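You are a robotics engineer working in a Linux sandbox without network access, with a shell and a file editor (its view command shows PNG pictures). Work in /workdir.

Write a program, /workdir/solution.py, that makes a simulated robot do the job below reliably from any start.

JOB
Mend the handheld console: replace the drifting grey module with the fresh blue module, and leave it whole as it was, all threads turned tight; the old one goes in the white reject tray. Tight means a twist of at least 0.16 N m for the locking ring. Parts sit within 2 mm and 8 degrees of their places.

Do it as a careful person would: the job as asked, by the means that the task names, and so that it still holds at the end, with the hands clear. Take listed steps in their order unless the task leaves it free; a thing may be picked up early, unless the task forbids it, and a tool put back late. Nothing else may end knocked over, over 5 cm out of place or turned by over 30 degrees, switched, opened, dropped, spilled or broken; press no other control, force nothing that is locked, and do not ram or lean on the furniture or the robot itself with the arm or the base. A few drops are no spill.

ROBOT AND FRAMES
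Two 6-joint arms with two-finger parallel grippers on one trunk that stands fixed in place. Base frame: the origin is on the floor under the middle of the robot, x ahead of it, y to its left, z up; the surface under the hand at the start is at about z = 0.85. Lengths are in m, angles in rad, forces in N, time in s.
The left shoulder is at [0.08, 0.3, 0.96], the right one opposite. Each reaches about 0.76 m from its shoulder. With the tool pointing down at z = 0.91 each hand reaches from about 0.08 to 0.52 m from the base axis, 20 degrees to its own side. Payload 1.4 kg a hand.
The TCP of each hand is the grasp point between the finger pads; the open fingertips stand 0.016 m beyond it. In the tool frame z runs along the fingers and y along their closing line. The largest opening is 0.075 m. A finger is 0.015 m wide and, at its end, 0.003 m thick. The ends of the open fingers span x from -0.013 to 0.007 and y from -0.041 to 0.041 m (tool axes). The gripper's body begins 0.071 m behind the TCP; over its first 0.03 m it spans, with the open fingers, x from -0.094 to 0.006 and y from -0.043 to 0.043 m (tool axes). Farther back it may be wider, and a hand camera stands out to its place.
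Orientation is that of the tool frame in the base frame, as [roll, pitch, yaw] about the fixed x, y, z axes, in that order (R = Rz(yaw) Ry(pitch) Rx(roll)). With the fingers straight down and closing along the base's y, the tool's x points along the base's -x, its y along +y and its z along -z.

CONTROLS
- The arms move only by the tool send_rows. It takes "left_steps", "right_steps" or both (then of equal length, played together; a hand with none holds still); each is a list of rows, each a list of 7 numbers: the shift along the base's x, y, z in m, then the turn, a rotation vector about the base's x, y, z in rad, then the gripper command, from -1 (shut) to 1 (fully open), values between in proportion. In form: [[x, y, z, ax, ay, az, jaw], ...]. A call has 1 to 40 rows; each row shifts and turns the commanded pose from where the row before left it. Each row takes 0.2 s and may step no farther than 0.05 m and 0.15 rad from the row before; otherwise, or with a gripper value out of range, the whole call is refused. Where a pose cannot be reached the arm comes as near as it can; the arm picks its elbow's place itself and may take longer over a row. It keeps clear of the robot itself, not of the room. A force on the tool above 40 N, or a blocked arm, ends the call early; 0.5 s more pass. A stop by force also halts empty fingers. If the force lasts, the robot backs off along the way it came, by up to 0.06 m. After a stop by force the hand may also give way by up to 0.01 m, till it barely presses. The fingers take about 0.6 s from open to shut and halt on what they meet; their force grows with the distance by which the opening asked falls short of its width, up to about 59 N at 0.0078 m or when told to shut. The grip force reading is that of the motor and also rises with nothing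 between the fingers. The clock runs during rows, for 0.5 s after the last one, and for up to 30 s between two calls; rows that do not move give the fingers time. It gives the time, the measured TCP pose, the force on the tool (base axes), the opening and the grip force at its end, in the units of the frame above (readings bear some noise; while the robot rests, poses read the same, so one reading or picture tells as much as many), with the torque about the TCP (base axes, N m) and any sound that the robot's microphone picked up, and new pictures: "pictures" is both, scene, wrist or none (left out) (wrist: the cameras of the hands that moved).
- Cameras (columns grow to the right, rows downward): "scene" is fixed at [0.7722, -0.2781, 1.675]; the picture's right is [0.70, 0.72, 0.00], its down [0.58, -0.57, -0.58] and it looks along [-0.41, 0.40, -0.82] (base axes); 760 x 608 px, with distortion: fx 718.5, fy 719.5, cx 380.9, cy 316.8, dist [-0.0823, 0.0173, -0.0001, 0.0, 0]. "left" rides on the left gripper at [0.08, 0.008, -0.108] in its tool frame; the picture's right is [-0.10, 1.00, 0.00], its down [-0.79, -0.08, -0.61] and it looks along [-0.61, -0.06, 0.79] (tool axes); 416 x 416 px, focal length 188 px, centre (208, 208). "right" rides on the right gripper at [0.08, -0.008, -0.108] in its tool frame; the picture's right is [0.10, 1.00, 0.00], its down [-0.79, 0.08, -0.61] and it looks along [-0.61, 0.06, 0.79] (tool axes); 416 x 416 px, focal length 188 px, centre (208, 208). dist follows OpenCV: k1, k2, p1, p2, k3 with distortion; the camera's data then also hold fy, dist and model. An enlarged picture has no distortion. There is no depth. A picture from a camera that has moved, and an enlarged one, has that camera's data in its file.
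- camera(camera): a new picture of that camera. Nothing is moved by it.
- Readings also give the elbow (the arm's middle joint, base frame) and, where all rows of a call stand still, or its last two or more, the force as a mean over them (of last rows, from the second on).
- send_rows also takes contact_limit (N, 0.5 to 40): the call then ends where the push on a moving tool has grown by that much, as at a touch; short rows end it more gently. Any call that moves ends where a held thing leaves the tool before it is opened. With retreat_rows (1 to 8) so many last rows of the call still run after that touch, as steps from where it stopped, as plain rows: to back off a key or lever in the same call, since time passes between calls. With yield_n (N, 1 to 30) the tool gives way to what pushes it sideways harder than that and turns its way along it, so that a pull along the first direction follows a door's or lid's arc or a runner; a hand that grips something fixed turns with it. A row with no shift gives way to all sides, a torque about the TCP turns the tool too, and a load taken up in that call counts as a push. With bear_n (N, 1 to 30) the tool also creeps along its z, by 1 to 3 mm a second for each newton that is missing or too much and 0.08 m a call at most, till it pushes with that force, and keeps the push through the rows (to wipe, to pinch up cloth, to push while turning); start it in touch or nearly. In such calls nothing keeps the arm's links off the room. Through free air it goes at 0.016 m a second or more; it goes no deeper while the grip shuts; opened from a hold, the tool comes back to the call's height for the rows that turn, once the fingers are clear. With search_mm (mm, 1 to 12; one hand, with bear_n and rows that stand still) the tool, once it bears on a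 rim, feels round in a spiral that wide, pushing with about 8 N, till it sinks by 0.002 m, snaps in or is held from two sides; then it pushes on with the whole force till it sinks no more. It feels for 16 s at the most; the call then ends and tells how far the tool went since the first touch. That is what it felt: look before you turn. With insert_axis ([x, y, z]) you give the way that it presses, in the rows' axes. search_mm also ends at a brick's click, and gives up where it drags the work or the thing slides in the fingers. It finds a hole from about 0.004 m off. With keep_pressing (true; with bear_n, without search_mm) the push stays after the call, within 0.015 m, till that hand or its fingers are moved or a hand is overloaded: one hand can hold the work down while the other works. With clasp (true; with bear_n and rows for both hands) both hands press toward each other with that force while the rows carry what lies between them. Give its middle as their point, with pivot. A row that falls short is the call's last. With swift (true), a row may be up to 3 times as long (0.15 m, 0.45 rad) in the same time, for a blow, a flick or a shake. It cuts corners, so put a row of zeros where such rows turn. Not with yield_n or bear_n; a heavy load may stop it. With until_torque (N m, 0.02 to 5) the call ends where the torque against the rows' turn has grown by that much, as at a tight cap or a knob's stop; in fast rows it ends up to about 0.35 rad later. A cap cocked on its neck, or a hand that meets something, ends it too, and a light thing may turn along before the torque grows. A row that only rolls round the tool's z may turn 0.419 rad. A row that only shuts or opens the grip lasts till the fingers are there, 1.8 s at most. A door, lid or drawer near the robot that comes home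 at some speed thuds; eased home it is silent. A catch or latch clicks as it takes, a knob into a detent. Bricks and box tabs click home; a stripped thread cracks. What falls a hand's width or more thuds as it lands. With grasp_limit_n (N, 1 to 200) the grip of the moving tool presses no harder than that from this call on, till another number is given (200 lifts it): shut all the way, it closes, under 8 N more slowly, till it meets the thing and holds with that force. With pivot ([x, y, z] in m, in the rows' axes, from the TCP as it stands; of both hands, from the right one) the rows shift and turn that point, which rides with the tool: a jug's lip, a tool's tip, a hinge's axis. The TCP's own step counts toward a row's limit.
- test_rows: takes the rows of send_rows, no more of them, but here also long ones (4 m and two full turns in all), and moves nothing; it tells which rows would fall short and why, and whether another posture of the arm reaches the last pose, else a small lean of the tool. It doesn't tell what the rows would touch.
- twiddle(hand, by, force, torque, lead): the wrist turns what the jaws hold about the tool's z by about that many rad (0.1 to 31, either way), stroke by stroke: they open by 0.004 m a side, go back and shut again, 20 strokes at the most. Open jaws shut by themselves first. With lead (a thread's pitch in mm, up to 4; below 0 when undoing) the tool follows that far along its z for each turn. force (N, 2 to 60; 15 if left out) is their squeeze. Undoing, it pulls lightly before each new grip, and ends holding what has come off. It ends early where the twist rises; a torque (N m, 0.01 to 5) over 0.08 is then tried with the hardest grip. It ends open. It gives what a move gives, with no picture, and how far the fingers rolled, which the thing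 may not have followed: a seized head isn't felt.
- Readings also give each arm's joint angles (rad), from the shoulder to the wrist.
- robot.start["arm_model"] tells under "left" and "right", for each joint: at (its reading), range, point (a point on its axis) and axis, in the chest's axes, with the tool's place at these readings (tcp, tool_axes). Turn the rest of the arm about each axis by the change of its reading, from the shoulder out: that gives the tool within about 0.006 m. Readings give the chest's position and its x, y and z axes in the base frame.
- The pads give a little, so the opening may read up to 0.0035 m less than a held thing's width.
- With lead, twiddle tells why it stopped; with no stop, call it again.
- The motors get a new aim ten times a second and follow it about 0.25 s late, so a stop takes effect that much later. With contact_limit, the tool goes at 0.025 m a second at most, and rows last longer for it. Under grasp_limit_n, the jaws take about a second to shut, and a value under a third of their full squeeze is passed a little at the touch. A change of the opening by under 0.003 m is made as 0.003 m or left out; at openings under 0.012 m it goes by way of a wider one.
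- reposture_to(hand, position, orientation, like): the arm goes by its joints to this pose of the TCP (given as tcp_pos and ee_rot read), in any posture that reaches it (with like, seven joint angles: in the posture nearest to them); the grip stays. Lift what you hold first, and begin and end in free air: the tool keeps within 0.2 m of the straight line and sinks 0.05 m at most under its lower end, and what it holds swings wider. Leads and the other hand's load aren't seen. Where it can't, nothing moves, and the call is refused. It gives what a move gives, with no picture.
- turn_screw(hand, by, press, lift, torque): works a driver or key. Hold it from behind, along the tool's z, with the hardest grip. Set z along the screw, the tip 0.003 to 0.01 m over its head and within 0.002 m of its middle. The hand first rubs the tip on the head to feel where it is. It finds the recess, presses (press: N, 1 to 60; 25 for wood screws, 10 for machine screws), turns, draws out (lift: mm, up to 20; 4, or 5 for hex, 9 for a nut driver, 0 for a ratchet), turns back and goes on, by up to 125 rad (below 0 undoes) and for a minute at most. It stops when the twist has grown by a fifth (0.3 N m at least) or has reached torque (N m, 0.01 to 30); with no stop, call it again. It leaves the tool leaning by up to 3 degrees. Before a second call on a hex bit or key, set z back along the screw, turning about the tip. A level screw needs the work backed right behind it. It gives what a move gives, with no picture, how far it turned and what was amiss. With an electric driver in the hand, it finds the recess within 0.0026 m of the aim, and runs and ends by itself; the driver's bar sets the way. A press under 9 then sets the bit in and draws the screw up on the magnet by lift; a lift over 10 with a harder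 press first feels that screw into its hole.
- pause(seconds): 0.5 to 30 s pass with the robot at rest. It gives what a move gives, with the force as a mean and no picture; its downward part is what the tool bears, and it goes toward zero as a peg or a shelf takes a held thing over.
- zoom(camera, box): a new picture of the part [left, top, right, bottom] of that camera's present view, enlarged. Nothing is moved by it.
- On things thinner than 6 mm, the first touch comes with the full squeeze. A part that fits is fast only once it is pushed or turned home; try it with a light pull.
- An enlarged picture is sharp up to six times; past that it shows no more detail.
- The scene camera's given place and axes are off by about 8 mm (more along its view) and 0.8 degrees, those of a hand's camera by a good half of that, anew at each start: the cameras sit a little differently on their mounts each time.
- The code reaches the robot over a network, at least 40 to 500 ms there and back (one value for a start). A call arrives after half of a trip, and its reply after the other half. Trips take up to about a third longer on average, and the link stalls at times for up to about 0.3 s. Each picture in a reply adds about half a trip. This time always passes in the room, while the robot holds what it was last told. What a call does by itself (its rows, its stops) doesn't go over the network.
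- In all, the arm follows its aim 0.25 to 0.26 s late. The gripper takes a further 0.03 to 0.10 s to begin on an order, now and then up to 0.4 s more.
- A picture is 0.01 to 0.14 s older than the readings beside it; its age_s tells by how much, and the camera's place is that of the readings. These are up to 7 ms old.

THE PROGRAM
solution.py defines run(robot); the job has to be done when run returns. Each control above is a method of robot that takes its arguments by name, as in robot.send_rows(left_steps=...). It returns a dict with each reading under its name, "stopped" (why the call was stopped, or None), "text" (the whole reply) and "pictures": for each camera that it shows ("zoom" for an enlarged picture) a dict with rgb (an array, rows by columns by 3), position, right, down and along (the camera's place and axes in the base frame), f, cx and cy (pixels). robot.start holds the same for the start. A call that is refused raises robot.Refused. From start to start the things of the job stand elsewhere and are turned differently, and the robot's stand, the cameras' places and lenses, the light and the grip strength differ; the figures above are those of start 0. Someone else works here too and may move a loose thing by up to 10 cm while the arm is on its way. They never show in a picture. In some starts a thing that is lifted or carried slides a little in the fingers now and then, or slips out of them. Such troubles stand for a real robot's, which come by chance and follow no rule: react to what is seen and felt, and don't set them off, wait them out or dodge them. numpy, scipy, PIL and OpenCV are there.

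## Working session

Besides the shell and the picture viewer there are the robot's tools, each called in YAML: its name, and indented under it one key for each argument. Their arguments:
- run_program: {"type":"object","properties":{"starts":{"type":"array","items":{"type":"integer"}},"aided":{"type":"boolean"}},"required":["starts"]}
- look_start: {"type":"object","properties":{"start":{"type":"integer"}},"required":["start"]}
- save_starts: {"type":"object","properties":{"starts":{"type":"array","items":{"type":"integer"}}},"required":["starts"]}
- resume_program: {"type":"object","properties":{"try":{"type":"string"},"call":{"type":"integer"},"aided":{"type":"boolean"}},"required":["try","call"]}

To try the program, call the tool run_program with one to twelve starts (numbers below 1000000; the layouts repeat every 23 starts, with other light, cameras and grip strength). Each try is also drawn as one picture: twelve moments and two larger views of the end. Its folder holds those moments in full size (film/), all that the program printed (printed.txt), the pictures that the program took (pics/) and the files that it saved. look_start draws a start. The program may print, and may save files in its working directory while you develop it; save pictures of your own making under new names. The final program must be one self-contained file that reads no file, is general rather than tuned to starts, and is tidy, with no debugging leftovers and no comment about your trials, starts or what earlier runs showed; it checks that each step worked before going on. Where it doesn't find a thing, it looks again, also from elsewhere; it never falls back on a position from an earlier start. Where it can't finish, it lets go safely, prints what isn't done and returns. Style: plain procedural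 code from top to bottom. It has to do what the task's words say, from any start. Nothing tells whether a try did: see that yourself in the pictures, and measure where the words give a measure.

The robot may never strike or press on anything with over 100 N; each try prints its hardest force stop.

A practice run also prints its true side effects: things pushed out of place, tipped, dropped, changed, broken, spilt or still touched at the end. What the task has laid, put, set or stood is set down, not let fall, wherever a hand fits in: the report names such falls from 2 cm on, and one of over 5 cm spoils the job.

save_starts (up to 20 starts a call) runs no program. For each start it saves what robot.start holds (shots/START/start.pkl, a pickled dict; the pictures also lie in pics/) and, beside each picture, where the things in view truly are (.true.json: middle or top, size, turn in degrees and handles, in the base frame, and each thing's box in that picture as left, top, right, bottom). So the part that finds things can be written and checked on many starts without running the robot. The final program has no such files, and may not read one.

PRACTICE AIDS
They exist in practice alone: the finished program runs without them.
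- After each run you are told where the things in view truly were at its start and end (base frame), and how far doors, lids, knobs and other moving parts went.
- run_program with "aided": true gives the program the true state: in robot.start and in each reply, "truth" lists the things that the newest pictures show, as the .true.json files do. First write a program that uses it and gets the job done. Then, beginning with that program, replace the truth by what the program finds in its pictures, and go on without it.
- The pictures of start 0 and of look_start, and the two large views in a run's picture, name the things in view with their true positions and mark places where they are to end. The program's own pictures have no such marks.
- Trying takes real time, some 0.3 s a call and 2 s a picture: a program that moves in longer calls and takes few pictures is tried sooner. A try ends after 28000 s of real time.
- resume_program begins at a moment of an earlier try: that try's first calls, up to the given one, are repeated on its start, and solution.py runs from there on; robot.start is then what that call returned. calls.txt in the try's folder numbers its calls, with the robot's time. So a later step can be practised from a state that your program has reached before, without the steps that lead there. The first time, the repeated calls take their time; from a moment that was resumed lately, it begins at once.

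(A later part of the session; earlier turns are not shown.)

```bash
cd /workdir && cat dev/src/70_parts.py dev/src/80_run.py
```

```text
# ---------------------------------------------------------------- taking the console apart

STROKE = (-55 * DEG, 35 * DEG)


def reach_for(arm, name):
    """Shut the fingers on a part that sits on the console."""
    hold = choose((hold for bend in (1.0, 0.55) for hold in holds(name) if can_hold(arm, hold, [seat(name)], bend)),
                  f"reach the {name}")
    travel(arm, hover(seat(name) @ hold), opening=WIDEST)
    look_at_console(arm)
    places[name] = seat(name)
    take_hold(arm, name, hold, clearance(name))


def pull(arm, name, lifts):
    """Pull upward, harder each time. Tells whether the part has come away."""
    start, height = arm["aim"], tool(arm)[2, 3]
    for lift in lifts:
        play(arm, line(arm, arm["aim"], raised(arm, start, lift), 0.004))
        if tool(arm)[2, 3] - height > 0.45 * lift:
            seated.discard(name)
            return True
    play(arm, ramp(arm["aim"], start, 4))
    return False


def about_socket(arm, angle):
    return places["console"] @ frame(turn=UP * angle) @ inv(arm["load"])


def swing(arm, first, last, pace, rise=0.0):
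    """Turn the hand about the socket's axis, from one angle to another."""
    angles = np.linspace(first, last, int(abs(last - first) / pace) + 2)
    path = [reach(arm, above(about_socket(arm, angle), rise)) for angle in angles]
    play(arm, [within_range(arm, b + FRICTION * np.tanh((b - a) / (0.02 * pace))) for a, b in zip(path, path[1:])])


def new_grip(arm, first, last):
    """Let go of the ring, turn back above the console's edges and take hold again."""
    set_fingers(arm, clearance(RING))
    lead(arm, above(about_socket(arm, first), 0.01))
    swing(arm, first, last, 0.12, 0.01)
    lower(arm, about_socket(arm, last), clearance(RING))
    set_fingers(arm, 0)
    if not gripping(arm, RING):
        raise Trouble("the fingers did not shut on the locking ring")


def unscrew(arm):
    for stroke in range(12):
        new_grip(arm, STROKE[1] if stroke else 0, STROKE[0])
        swing(arm, *STROKE, 0.12 if stroke else 0.06)
        if stroke > 2 and pull(arm, RING, [0.018]):
            return True
    return False


def take_off(name):
    """Take a part off the console and lay it on the table."""
    left = arms["left"]
    if name not in spots:
        spots[name] = bare_spots(left, name)
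    if name in lost:
        search(name)
    if name in seated:
        hold_console(23)
        reach_for(left, name)
        if not (unscrew(left) if name == RING else pull(left, name, (0.03, 0.042, 0.054, 0.066, 0.08))):
            raise Trouble(f"the {name} did not come off")
    elif name in fallen:
        fetch(left, name, spots[name][0])
    if left["holds"]:
        lay_aside(left)


def in_reject_tray():
    """Look whether the grey module lies in the reject tray."""
    def within():
        return OLD not in lost and norm(places[OLD][:2, 3] - places["tray"][:2, 3]) < 0.03

    find_tray()
    if within():
        locate(arms["right"], OLD)
    return within()


def reject_old_module():
    right = arms["right"]
    if right["holds"] or not in_reject_tray():
        fetch(right, OLD, places["tray"])
        set_down(right, places["tray"])
        if not in_reject_tray():
            raise Trouble("the grey module is not in the reject tray")


# ---------------------------------------------------------------- putting it together

ENTRIES = {   # the edge that leads (mm), the tilt about x and y (degrees), and how far off it is first set down (mm)
    NEW: ((-10.5, 11), (-5.5, -5.5), (3, -3)),
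    RING: ((-19.5, 0), (0, -5), (-1.5, 0)),
    COVER: ((-62, 27), (-3, -2), (-2, 2)),
}
ENTERED = {NEW: 3.8 * MM, RING: 3.4 * MM, COVER: 1.8 * MM, CAP: 3.8 * MM}   # no higher than this above the seat
PUSHES = {NEW: (25, 30, 34), COVER: (25, 30, 34), CAP: (13, 18, 23)}

twists = []   # the twist after each step by which the ring has been turned since it was put on


def over_seat(arm, offset):
    """The tool's pose with the held part so far from its seat."""
    return seat(arm["holds"]) @ frame(np.array(offset) * MM) @ inv(arm["load"])


def height_over_seat(arm):
    return (inv(seat(arm["holds"])) @ carried(arm))[2, 3]


def slide_in(arm):
    """Set the part down tilted and a little off, slide its low edge against its stop, and lay it flat."""
    toe, tilt, start = (np.r_[values, 0] for values in ENTRIES[arm["holds"]])
    way = apply(places["console"], -start / norm(start)) - places["console"][:3, 3]

    def pose(offset, share):
        return (places["console"] @ frame((toe + offset) * MM, tilt * share * DEG) @ frame(-toe * MM)
                @ inv(arm["load"]))

    move(arm, pose(start + 10 * UP, 1), pace=0.008)
    work(arm, [(pose(start + 2.5 * UP, 1), 0 * UP, 6), (pose(start + 2.5 * UP, 1), -3.5 * UP, 3),
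               (pose(2.5 * UP, 1), 3.6 * way - 3.5 * UP, 8), (pose(1.5 * UP, 0), 2.2 * way - 4.5 * UP, 7),
               (pose(1.5 * UP, 0), -2 * UP, 3)])


def feel_for_stick(arm):
    """Lower the cap onto the stick, and circle lightly on its tip until it drops."""
    move(arm, over_seat(arm, 10 * UP), pace=0.008)
    work(arm, [(over_seat(arm, 2.4 * UP), 0 * UP, 7), (over_seat(arm, 2.4 * UP), -UP, 2)])
    for radius in (1.5, 3, 4.5):
        if height_over_seat(arm) > ENTERED[CAP]:
            work(arm, [(over_seat(arm, [x, y, 2.4]), -UP, 1) for x, y in [*circle(radius, count=12), (0, 0)]])
    work(arm, [(over_seat(arm, UP), -2 * UP, 3)])


def push_home(arm):
    """Push straight down, harder each time. Tells whether the part snapped in, or else withstands a light pull."""
    for force in PUSHES[arm["holds"]]:
        work(arm, [(over_seat(arm, [0, 0, 0]), -force * UP, 8)])
        if arm["snapped"] or arm["push"] > 31:
            break
    work(arm, [(over_seat(arm, [0, 0, 0]), 0 * UP, 10)])
    return arm["snapped"] or not pull(arm, arm["holds"], [0.03])


def put_on(name):
    """Fetch a part and fix it in its place on the console."""
    left = arms["left"]
    if name in seated:
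        take_off(name)
    fetch(left, name, seat(name))
    for attempt in range(6):
        carry(left, above(seat(name), 0.016 if name == CAP else 0.03))
        hold_console()
        see_in_hand(left)
        look_at_console(left)
        left["snapped"] = False
        if name == CAP:
            feel_for_stick(left)
        else:
            slide_in(left)
        entered = left["snapped"] or height_over_seat(left) < ENTERED[name] + 0.25 * MM * attempt
        if entered and (name == RING or push_home(left)):
            break
    else:
        lay_aside(left)
        raise Trouble(f"the {name} did not go into its place")
    places[name] = seat(name)
    seated.add(name)
    persist(let_go, left, clearance(name))


def screw_down(arm):
    """Turn the ring in steps that get shorter as the twist grows. Tells whether it has grown well beyond the
    wrist's friction."""
    for stroke in range(11):
        new_grip(arm, STROKE[0] if stroke else 0, STROKE[1])
        angle = STROKE[1]
        while angle > STROKE[0]:
            growth = max(twists[-2:]) - np.median(twists) if twists else 0
            first, angle = angle, max(angle - np.interp(growth, [0.07, 0.1, 0.22], [8.2, 3.5, 1.3]) * DEG, STROKE[0])
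            swing(arm, first, angle, 0.05)
            twists.append(arm["twist"])
            if np.mean(twists[-2:]) - min(np.median(twists), 0.14) > 0.26:
                return True
    return False


def tighten():
    left = arms["left"]
    if RING not in seated:
        twists.clear()
        put_on(RING)
    hold_console()
    reach_for(left, RING)
    tight = screw_down(left)
    persist(let_go, left, clearance(RING))
    if not tight or len(twists) < 33:   # tight so soon means cocked on the thread
        take_off(RING)
        raise Trouble("the locking ring did not run down its thread")


# ---------------------------------------------------------------- the job

def recover(arm):
    """After a step has gone wrong: keep a loose part that is still in the fingers, else open them and draw back."""
    name = arm["holds"]
    if name:
        set_fingers(arm, 0)
        if not gripping(arm, name):
            places[name] = carried(arm)
            seated.discard(name)
            lost.add(name)
            fallen.add(name)
        elif name not in seated or height_over_seat(arm) > 0.012:
            return seated.discard(name)
    if not arm["presses"]:
        let_go(arm, max(arm["opening"], arm["width"] + 0.015))
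        rest(arm)


def persist(step, *arguments):
    """Do a step, trying again where it goes wrong."""
    for attempt in range(TRIES):
        try:
            for arm in list(arms.values())[::(-1) ** (attempt + 1)] if attempt else ():
                recover(arm)
            return step(*arguments)
        except Exception:
            if attempt == TRIES - 1:
                raise


TRIES = 10
STEPS = [("find the console", find_console),
         *((f"take off the {name}", take_off, name) for name in (CAP, COVER, RING, OLD)),
         ("put the grey module in the reject tray", reject_old_module),
         *((f"put on the {name}", put_on, name) for name in (NEW, RING)),
         ("tighten the locking ring", tighten),
         *((f"put on the {name}", put_on, name) for name in (COVER, CAP)),
         ("see that the grey module is still in the reject tray", reject_old_module)]


def withdraw(arm):
    """Lay down what the hand still holds, and take the hand out of the way."""
    recover(arm)
    if arm["holds"]:
        lay_aside(arm)
    rest(arm)


def run(robot):
    arms.update(left=new_arm(robot, "left"), right=new_arm(robot, "right"))
    seated.update((CAP, COVER, RING, OLD))
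    lost.add(NEW)
    for number, (_, *step) in enumerate(STEPS):
        try:
            persist(*step)
        except Exception as trouble:
            print(f"Stopped because {trouble}. Not done:", "; ".join(words for words, *_ in STEPS[number:]))
            break
    for arm in arms.values():
        try:
            persist(withdraw, arm)
        except Exception as trouble:
            print(f"The {arm['name']} hand is not clear, because {trouble}.")
```

```bash
cd /workdir && cat dev/src/50_look.py dev/src/40_arm.py
```

```text
# ---------------------------------------------------------------- looking

TABLE = 0.85
BOARD = TABLE + 0.014
CLEAR = TABLE + 0.08
GRIP_TOP = frame([-12 * MM, 0, 20 * MM])
STEADY = [0.003, 0.003, 0.001, 0.01, 0.01, 0.02]   # by how much the console's pose may differ from a close guess
LOOKOUTS = [(0.40, 0.08), (0.42, 0.30), (0.52, 0.12), (0.40, -0.12), (0.52, -0.10), (0.52, 0.36), (0.40, -0.32),
            (0.32, 0.16), (0.32, -0.05)]
CALIBRATION_VIEWS = [(0, 20, 0), (-50, 28, -50), (0, 38, 0), (45, 30, 45), (0, 28, -50), (0, 28, 50),
                     (-25, 42, -40), (-30, 34, 40), (25, 42, 40), (60, 40, 45)]

places = {}     # the pose at which each thing was last seen; the console's is that of its socket
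spots = {}      # where each part may be laid aside, the best pose first
seated = set()  # the parts that are on the console
lost = set()    # the parts that have to be searched for
fallen = set()  # the parts that may have tipped over or landed on the console
snags = []      # solids where the fingers met something unknown


def as_picture(shot, pose):
    rgb, centre = shot["rgb"], np.array([shot["cx"], shot["cy"]])
    if "dist" in shot:
        lens = [np.array([[shot["f"], 0, shot["cx"]], [0, fy, shot["cy"]], [0, 0, 1]])
                for fy in (shot["fy"], shot["f"])]
        rgb = cv2.undistort(rgb, lens[0], np.array(shot["dist"], float), None, lens[1])
    smooth = cv2.GaussianBlur(rgb.astype(np.float32), (0, 0), 0.7)
    return {"smooth": smooth, "pose": pose, "f": shot["f"], "centre": centre}


def overview():
    shot = arms["left"]["robot"].camera(camera="scene")["pictures"]["scene"]
    return as_picture(shot, camera_pose(shot))


def wide_view(arm):
    return as_picture(arm["robot"].camera(camera=arm["name"])["pictures"][arm["name"]], tool(arm) @ arm["mount"])


def close_up(arm, point, size):
    """An enlarged picture from the hand's camera that spans size about this point."""
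    view = dict(arm["lens"], pose=tool(arm) @ arm["mount"])
    depth = max(apply(inv(view["pose"]), point)[2], 0.05)
    half = int(np.clip(size * view["f"] / depth / 2, view["size"] / 12 + 1, view["size"] / 2))
    x, y = map(int, np.clip(project(view, point), half, view["size"] - half))
    reply = arm["robot"].zoom(camera=arm["name"], box=[x - half, y - half, x + half, y + half])
    return as_picture(reply["pictures"]["zoom"], view["pose"])


def fingers(arm):
    """The solids with which the hand hides things from its camera."""
    one = placed(frame([0, arm["width"] / 2, 0]), FINGER)
    return placed(tool(arm), one + placed(np.diag([1.0, -1, 1, 1]), one))


def patches(picture, mask, z):
    """The middle, the two sides and the outline in the picture of each patch of a mask, taken to lie at height z."""
    mask = cv2.morphologyEx(mask.astype(np.uint8), cv2.MORPH_CLOSE, np.ones((3, 3)))
    found = []
    for contour in cv2.findContours(mask, cv2.RETR_EXTERNAL, cv2.CHAIN_APPROX_SIMPLE)[0]:
        pixels = cv2.convexHull(contour)[:, 0]
        if len(pixels) > 2 and rays(picture, pixels)[:, 2].max() < -0.1:
            outline = np.float32([on_level(picture, pixel + 0.5, z)[:2] / MM for pixel in pixels])
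            centre, sides, _ = cv2.minAreaRect(outline)
            found.append((np.r_[np.array(centre) * MM, z], np.sort(sides) * MM, pixels))
    return found


def travel(arm, goal, opening=None):
    """Stop pressing, go up clear of everything, over to the goal and down to it."""
    if arm["presses"]:
        arm["presses"] = False
        play(arm, ramp(arm["aim"], arm["touch"], 8))
        move(arm, above(tool(arm), 0.02), pace=0.005)
    goals = [raised(arm, joints, CLEAR - tool(arm, joints)[2, 3]) for joints in (arm["joints"], reach(arm, goal))
             if tool(arm, joints)[2, 3] < CLEAR - 0.003]
    steer(arm, goals + [reach(arm, goal)], 0.025, opening)
    settle(arm)


def other(arm):
    return arms["right" if arm["name"] == "left" else "left"]


def rest(arm):
    """Take the hand out of the way, to its own side."""
    pose = hand_at(np.array([0.36, 0.32 * arm["side"], 0.96]), hand_turn(0, 20 * DEG))
    if norm(gap(tool(arm), pose)[:3]) > 0.02:
        travel(arm, pose)


def make_room(arm, point):
    """Send the other hand away if it is near this point."""
    if arm["side"] * (point[1] - pads(other(arm))[1]) < (0.16 if other(arm)["presses"] else 0.25):
        rest(other(arm))


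def survey(arm, point):
    """A wide picture of the table about this point."""
    point = np.array(point[:2])
    make_room(arm, point)
    out = point - [0.08, 0.3 * arm["side"]]
    for back, lean in ((0.03, 22), (0.05, 26), (0.08, 30), (0.12, 34), (0.2, 40)):
        turn = hand_turn(np.arctan2(out[1], out[0]) / 2, lean * DEG)
        pose = hand_at(np.r_[point - back * out / norm(out), 0.985], turn)
        if joints_for(arm, pose, bend=0.9) is not None:
            travel(arm, pose, opening=None if arm["holds"] else WIDEST)
            break
    return wide_view(arm)


def surveys(first=()):
    """Wide pictures of one part of the table after another, each with the arm that took it."""
    for point in [*first, *LOOKOUTS]:
        arm = arms["left" if point[1] > 0 else "right"]
        yield arm, survey(arm, point)


# ---------------------------------------------------------------- finding the console and calibrating on it

def orange_grips(picture):
    return [spot for spot, sides, _ in patches(picture, colour_map(picture, "orange") > 0.5, BOARD + 0.015)
            if 0.035 < sides[0] < 0.1 and 0.08 < sides[1] < 0.14]


def grips_in(picture):
    """The console's pose from its two orange grips, or None."""
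    grips = orange_grips(picture)
    pairs = [(abs(norm(a - b) - 0.182), a, b) for a in grips for b in grips if a[1] > b[1]]
    if not pairs or min(pairs, key=lambda pair: pair[0])[0] > 0.03:
        return None
    _, left, right = min(pairs, key=lambda pair: pair[0])
    turn = UP * np.arctan2(right[0] - left[0], left[1] - right[1])
    return frame([*(left + right)[:2] / 2, BOARD], turn) @ frame([0.012, 0.091, 0])


def solve_calibration(arm, views, guess):
    """Find the joints' offsets, the camera's mount and the grip's pose that explain the views best. Gives that
    pose and by how far the worst view misses it."""
    doubt = np.r_[0.003, 0.015, 0.015, 0.05, 0.04, 0.06, [0.004] * 3, [0.006] * 3, 0.1, 0.1, 0.5]
    noise = np.array([0.0005, 0.0005, 0.0005, 0.005, 0.005, 0.003])
    mount = arm["rated mount"]

    def grip(unknowns):
        return nudge(guess, np.r_[unknowns[12:14], 0, 0, 0, unknowns[14]])

    def misses(unknowns):
        seen = [forward(arm, joints + unknowns[:6])[0] @ nudge(mount, unknowns[6:12]) @ pose for joints, pose in views]
        return np.array([gap(grip(unknowns) @ GRIP_TOP, pose @ GRIP_TOP) for pose in seen])

    best = least_squares(lambda x: np.r_[(misses(x) / noise).ravel(), x / doubt], np.zeros(15), x_scale=doubt).x
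    arm["offsets"], arm["mount"] = best[:6], nudge(mount, best[6:12])
    return grip(best), norm(misses(best)[:, :3], axis=1).max()


def rough_poses(arm, picture, grip):
    """The poses that a grip may have, going by its orange patch, for each amount by which the wrist may sag."""
    poses = [grip]
    for sag in (0, -0.035, 0.035, -0.07, 0.07, -0.105, 0.105):
        error = tool(arm, arm["joints"] + [0, 0, 0, sag, 0, 0]) @ inv(tool(arm))
        view = dict(picture, pose=error @ picture["pose"])
        found = [spot for spot, sides, _ in patches(view, colour_map(picture, "orange") > 0.5, BOARD + 0.013)
                 if sides[0] > 0.03 and sides[1] < 0.16]
        spot = min(found, key=lambda spot: norm(spot - grip[:3, 3]), default=(grip @ GRIP_TOP)[:3, 3])
        poses += [inv(error) @ frame([*spot[:2], BOARD], UP * (yaw_of(grip) + turn * DEG)) @ frame([0.012, 0, 0])
                  for turn in range(-9, 10, 3)]
    return poses


def calibrate(arm, shape, grip):
    """Look at one grip of the console from several sides. Gives its pose as this arm then has it."""
    views, miss = [], 0
    for yaw, lean, toward in np.array(CALIBRATION_VIEWS) * DEG:
        spot = (grip @ GRIP_TOP)[:3, 3]
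        pose = hand_at(spot + UP * 0.06, hand_turn(yaw, lean, toward))
        if len(views) == 6 or joints_for(arm, pose, bend=0.95) is None:
            continue
        move(arm, pose, opening=WIDEST)
        picture = close_up(arm, spot, 0.15 if views else 0.23)
        guesses = rough_poses(arm, picture, grip)
        seen, quality = recognise(picture, shape, guesses, [0.01] * 3 + [0.05] * 3, fingers(arm))
        if quality > 0.7:
            views.append((arm["joints"], inv(picture["pose"]) @ seen))
            grip, miss = solve_calibration(arm, views, grip)
    if len(views) < 3 or miss > 0.003:
        raise Trouble("the console was not seen well enough")
    return grip


def find_console():
    left, right = arms["left"], arms["right"]
    for arm in (left, right):
        arm.update(offsets=np.zeros(6), shift=np.eye(4), mount=arm["rated mount"])
        rest(arm)
    hint = grips_in(overview())
    poses = (grips_in(picture) for _, picture in surveys([] if hint is None else [hint[:3, 3] - [0, 0.07, 0]]))
    console = next((pose for pose in poses if pose is not None), hint)
    if console is None:
        raise Trouble("the console was not found")
    rest(right)
    console = calibrate(left, LEFT_GRIP, console)
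    rest(left)
    right["shift"] = console @ RIGHT_STICK @ inv(calibrate(right, RIGHT_GRIP, console @ RIGHT_STICK))
    if norm(apply(right["shift"], pads(right)) - pads(right)) > 0.02:
        raise Trouble("the two hands do not agree on where the console is")
    places["console"] = console


def console_shape():
    if COVER in seated:
        return LEFT_GRIP if CAP in seated else SCREEN + SHAPES[COVER]
    return SOCKET + next((SHAPES[name] for name in (RING, OLD, NEW) if name in seated), [])


def follow_console():
    """Find the console again after it has moved, by the grip that stays on it."""
    last = places["console"] @ RIGHT_STICK
    rest(arms["right"])
    for arm, picture in surveys([last[:3, 3]]):
        for spot in sorted(orange_grips(picture), key=lambda spot: norm(spot - last[:3, 3]))[:2]:
            guesses = [frame([*spot[:2], BOARD], UP * (yaw_of(last) + turn * DEG)) @ frame([0.012, 0, 0])
                       for turn in range(-45, 46, 3)]
            pose, quality = recognise(close_up(arm, spot, 0.18), RIGHT_GRIP, guesses, STEADY, fingers(arm))
            if quality > 0.7:
                places["console"] = upright(pose, BOARD) @ inv(RIGHT_STICK)
                return


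def look_at_console(arm):
    """See where the console is now, by the grip on this arm's side."""
    shape, end = (console_shape(), np.eye(4)) if arm["name"] == "left" else (RIGHT_GRIP, RIGHT_STICK)
    guess = places["console"] @ end
    hidden = fingers(arm) + (placed(carried(arm), SHAPES[arm["holds"]], "mask") if arm["holds"] else [])
    picture = close_up(arm, (guess @ GRIP_TOP)[:3, 3] - UP * 0.01, 0.14)
    pose, quality = fit(picture, shape, guess, STEADY, hidden)
    if quality < 0.75:
        turned = [nudge(guess, np.r_[0, 0, 0, UP * turn * DEG]) for turn in range(-8, 9, 2)]
        pose, quality = recognise(picture, shape, turned, STEADY, hidden, 0.02)
    if quality < 0.65:
        follow_console()
        raise Trouble("the console was not where it had been")
    if arm["name"] == "left":
        places["console"] = upright(pose)
    elif norm(gap(guess, pose)[:2]) > 0.006 or abs(gap(guess, pose)[5]) > 2 * DEG:
        places["console"] = upright(pose, BOARD) @ inv(end)


def hold_console(force=17):
    """Press the console onto the table with the right hand's shut fingers on its screen."""
    right = arms["right"]
    if right["presses"]:
        return
    turns = [hand_turn(-10 * DEG, lean * DEG, 65 * DEG) for lean in (25, 29, 33, 37, 41)]
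    spot = np.array([-12, -116, 9]) * MM
    over = apply(places["console"], spot) + UP * 0.045
    turn = next((turn for turn in turns if joints_for(right, hand_at(over, turn), bend=0.85) is not None), turns[-1])
    if not arms["left"]["holds"]:
        make_room(right, over)
    travel(right, hand_at(over, turn), opening=0)
    look_at_console(right)
    pose = hand_at(apply(places["console"], spot), turn)
    move(right, above(pose, 0.02))
    lead(right, above(pose, -0.002))
    touch = right["touch"] = right["aim"]
    aim = loaded(right, touch, -force * UP)
    give = norm(gap(tool(right, touch), tool(right, aim))[3:])
    try:
        play(right, ramp(touch, touch + (aim - touch) * min(1, right["give"] / give), 8))
    except Trouble:   # the soft arm counts as blocked when it gives by too great an angle
        right["give"] = max(0.9 * right["give"], 0.3)
        raise
    right["presses"] = True
    if right["push"] < 10:
        raise Trouble("the console could not be held down")


# ---------------------------------------------------------------- the arms

JOINTS = [0, 1, 3, 4, 5, 6]
STIFFNESS = np.array([80.0, 80.0, 80.0, 10.0, 10.0, 10.0])        # N m per rad
FRICTION = np.array([0.005, 0.016, 0.011, 0.007, 0.008, 0.008])   # rad by which a joint trails its aim
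PAD = np.array([-2.0, 0.0, 10.0]) * MM                            # where the fingers hold things, in tool axes
WIDEST = 0.075

arms = {}


class Trouble(Exception):
    """A step did not work."""


def new_arm(robot, name):
    model = robot.start["arm_model"][name]
    axes = np.array(model["axis"])[JOINTS]
    arm = {"robot": robot, "name": name, "axes": axes / norm(axes, axis=1, keepdims=True),
           "points": np.array(model["point"])[JOINTS], "at": np.array(model["at"])[JOINTS],
           "range": np.array(model["range"])[JOINTS].T, "tool": frame(model["tcp"], squared(model["tool_axes"])),
           "chest": frame(robot.start["chest position"], squared(robot.start["chest axes"])),
           "offsets": np.zeros(6), "shift": np.eye(4), "side": 1 if name == "left" else -1,
           "opening": WIDEST, "holds": None, "presses": False, "give": 0.4, "snapped": False}
    take_reading(arm, robot.start)
    camera = robot.start["pictures"][name]
    arm["aim"] = arm["joints"]
    arm["lens"] = {"f": camera["f"], "centre": np.array([camera["cx"], camera["cy"]]), "size": camera["rgb"].shape[0]}
    arm["mount"] = arm["rated mount"] = inv(tool(arm)) @ camera_pose(camera)
    return arm


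def squared(axes):
    """The rotation nearest to these three axes."""
    left, _, right = np.linalg.svd(np.transpose(axes))
    return left @ right


def camera_pose(camera):
    return frame(camera["position"], squared([camera["right"], camera["down"], camera["along"]]))


def forward(arm, joints):
    """The tool's pose as it reads at these joint angles, and its Jacobian."""
    pose, axes, points = arm["chest"], [], []
    for axis, point, angle in zip(arm["axes"], arm["points"], joints - arm["at"]):
        axes.append(pose[:3, :3] @ axis)
        points.append(apply(pose, point))
        turn = rotmat(axis * angle)
        pose = pose @ frame(point - turn @ point, turn)
    pose = pose @ arm["tool"]
    return pose, np.vstack([np.cross(axes, pose[:3, 3] - points).T, np.transpose(axes)])


def backward(arm, goal, joints):
    """The joint angles near these at which the tool's pose reads as goal, or None."""
    for _ in range(30):
        pose, jacobian = forward(arm, joints)
        miss = gap(pose, goal)
        if np.abs(miss).max() < 1e-5:
            return joints
        step = np.linalg.solve(jacobian.T @ jacobian + 1e-6 * np.eye(6), jacobian.T @ miss)
        joints = joints + step / max(1, np.abs(step).max() / 0.4)
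    return None


def tool(arm, joints=None):
    """The tool's true pose, as far as the calibration knows it."""
    return arm["shift"] @ forward(arm, (arm["joints"] if joints is None else joints) + arm["offsets"])[0]


def joints_for(arm, pose, margin=0.05, bend=0.55):
    """The joint readings at which the tool truly has this pose, or None where that takes a joint too near its end
    or the elbow too straight."""
    out = pose[:3, 3] - apply(arm["chest"], arm["points"][0])
    bearing, sign = np.arctan2(out[1], out[0]), arm["axes"][0, 2]
    seed = np.array([sign * bearing, 0.7, 1.0, 1.3, np.pi / 2, sign * wrap(bearing - heading(pose))])
    joints = backward(arm, inv(arm["shift"]) @ pose, seed)
    if joints is None:
        return None
    joints = joints - arm["offsets"]
    room = np.minimum(joints - arm["range"][0], arm["range"][1] - joints)
    return joints if room.min() > margin and joints[2] > bend else None


def hand_turn(yaw, lean, toward=None):
    """Fingers down, closing across the way yaw, and tipped by lean toward that way or another."""
    toward = yaw if toward is None else toward
    return rotmat(lean * np.array([np.sin(toward), -np.cos(toward), 0])) @ rotmat(UP * yaw) @ np.diag([-1, 1, -1])


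def heading(pose):
    return np.arctan2(-pose[0, 1], pose[1, 1])


def hand_at(point, turn):
    """The tool's pose with the finger pads at this point."""
    return frame(point - turn @ PAD, turn)


def pads(arm):
    return apply(tool(arm), PAD)


def carried(arm):
    """The pose of the part in the fingers."""
    return tool(arm) @ arm["load"]


def take_reading(arm, reply):
    side = arm["name"]
    pose = frame(reply[side + "_tcp_pos"], Rotation.from_euler("xyz", reply[side + "_ee_rot"]).as_matrix())
    arm["joints"] = backward(arm, pose, np.array(reply[side + "_joint angles"])[JOINTS])
    arm["width"] = reply[side + "_gripper_width"]
    arm["twist"] = reply[side + "_ft_torque"][2]
    arm["push"] = reply[side + "_ft_force"][2]


def play(arm, path, opening=None, **options):
    """Lead the arm's aim through a list of joint angles, one row each. A stop slackens both arms."""
    arm["opening"] = arm["opening"] if opening is None else min(opening, WIDEST)
    jaw = 2 * arm["opening"] / WIDEST - 1
    poses = [forward(arm, joints)[0] for joints in [arm["aim"], *path]]
    rows = []
    for step in map(gap, poses, poses[1:]):
        count = int(max(norm(step[:3]) / 0.045, norm(step[3:]) / 0.14)) + 1
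        rows += [[*map(float, step / count), float(jaw)]] * count
    for start in range(0, len(rows), 40):
        try:
            reply = arm["robot"].send_rows(**{arm["name"] + "_steps": rows[start:start + 40]}, **options)
        except arm["robot"].Refused as refusal:
            arm["aim"] = arm["joints"]
            raise Trouble(f"a move was refused ({refusal})")
        for hand in arms.values():
            take_reading(hand, reply)
            if hand["presses"] and hand["push"] < 8:
                hand["presses"], hand["aim"] = False, hand["joints"]
        arm["snapped"] |= "snap" in reply["text"]
        if reply["stopped"] or "out of reach" in reply["text"]:
            arm["aim"] = arm["joints"]
            raise Trouble(reply["stopped"] or f"a pose was out of the {arm['name']} hand's reach")
    arm["aim"] = path[-1]


def line(arm, first, last, pace):
    """Joint angles from first to last, with the wrist turning evenly and the tool going straight."""
    start = forward(arm, first)[0]
    step = gap(start, forward(arm, last)[0])
    turn = max(norm(step[3:]), 1.4 * np.abs(last - first)[:4].max())
    count = int(max(norm(step[:3]) / pace, turn / min(8 * pace, 0.13))) + 1
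    steps = np.r_[np.ones(count - 1), (0.6, 0.3, 0.1) if pace > 0.01 else 1]
    path = []
    for share in np.cumsum(steps) / count:
        joints = first + share * (last - first)
        for _ in range(3):
            pose, jacobian = forward(arm, joints)
            joints[:3] += np.linalg.solve(jacobian[:3, :3], start[:3, 3] + share * step[:3] - pose[:3, 3])
        path.append(joints)
    return path


def reach(arm, pose):
    joints = joints_for(arm, pose, margin=0.03, bend=0.3)
    if joints is None:
        raise Trouble(f"the {arm['name']} hand cannot reach {np.round(pose[:3, 3], 3)}")
    return joints


def within_range(arm, joints):
    return np.clip(joints, arm["range"][0] + 0.03, arm["range"][1] - 0.03)


def raised(arm, joints, height):
    """The joint angles with the tool that much higher; at the wrist's limit the hand tips instead."""
    for _ in range(8):
        joints = within_range(arm, joints + np.linalg.solve(forward(arm, joints)[1], np.r_[UP * height / 8, 0, 0, 0]))
    return joints


def steer(arm, goals, pace, opening=None):
    """Lead the aim straight from one set of joint angles to the next, each joint ahead by as much as it trails."""
    path, last = [], arm["aim"]
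    for goal in goals:
        for joints in line(arm, last, goal, pace):
            path.append(within_range(arm, joints + FRICTION * np.tanh((joints - last) / min(0.1 * pace, 0.001))))
            last = joints
    play(arm, path + [last], opening)


def lead(arm, *poses, pace=0.004, opening=None):
    """Lead the aim through poses at which the hand may be touching something."""
    steer(arm, [reach(arm, pose) for pose in poses], pace, opening)


def settle(arm):
    """What the arm ends off its aim in free air is partly drift of the aim, and is allowed for."""
    arm["aim"] = arm["aim"] + 0.4 * (arm["joints"] - arm["aim"])


def move(arm, *poses, pace=0.025, opening=None):
    lead(arm, *poses, pace=pace, opening=opening)
    settle(arm)


def loaded(arm, joints, force):
    """The aim at which the finger pads, staying at these joint angles, press with this force."""
    pose, jacobian = forward(arm, joints + arm["offsets"])
    return within_range(arm, joints + jacobian.T @ np.r_[force, np.cross(pose[:3, :3] @ PAD, force)] / STIFFNESS)


def ramp(first, last, count):
    return list(np.linspace(first, last, count + 1)[1:])


def work(arm, stages):
    """Take the hand through stages of (pose, force, rows), so that at each pose it pushes with that force."""
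    path, last, load = [], arm["joints"], arm["aim"] - arm["joints"]
    for pose, force, count in stages:
        joints = reach(arm, pose)
        aim = loaded(arm, joints, np.array(force, float))
        trail = FRICTION * np.tanh((joints - last) / 0.003)
        path += [within_range(arm, step + trail) for step in ramp(last + load, aim, count)]
        last, load = joints, aim - joints
    play(arm, path + [last + load])


def set_fingers(arm, opening, **options):
    play(arm, [arm["aim"]] * 2, opening, **options)
```

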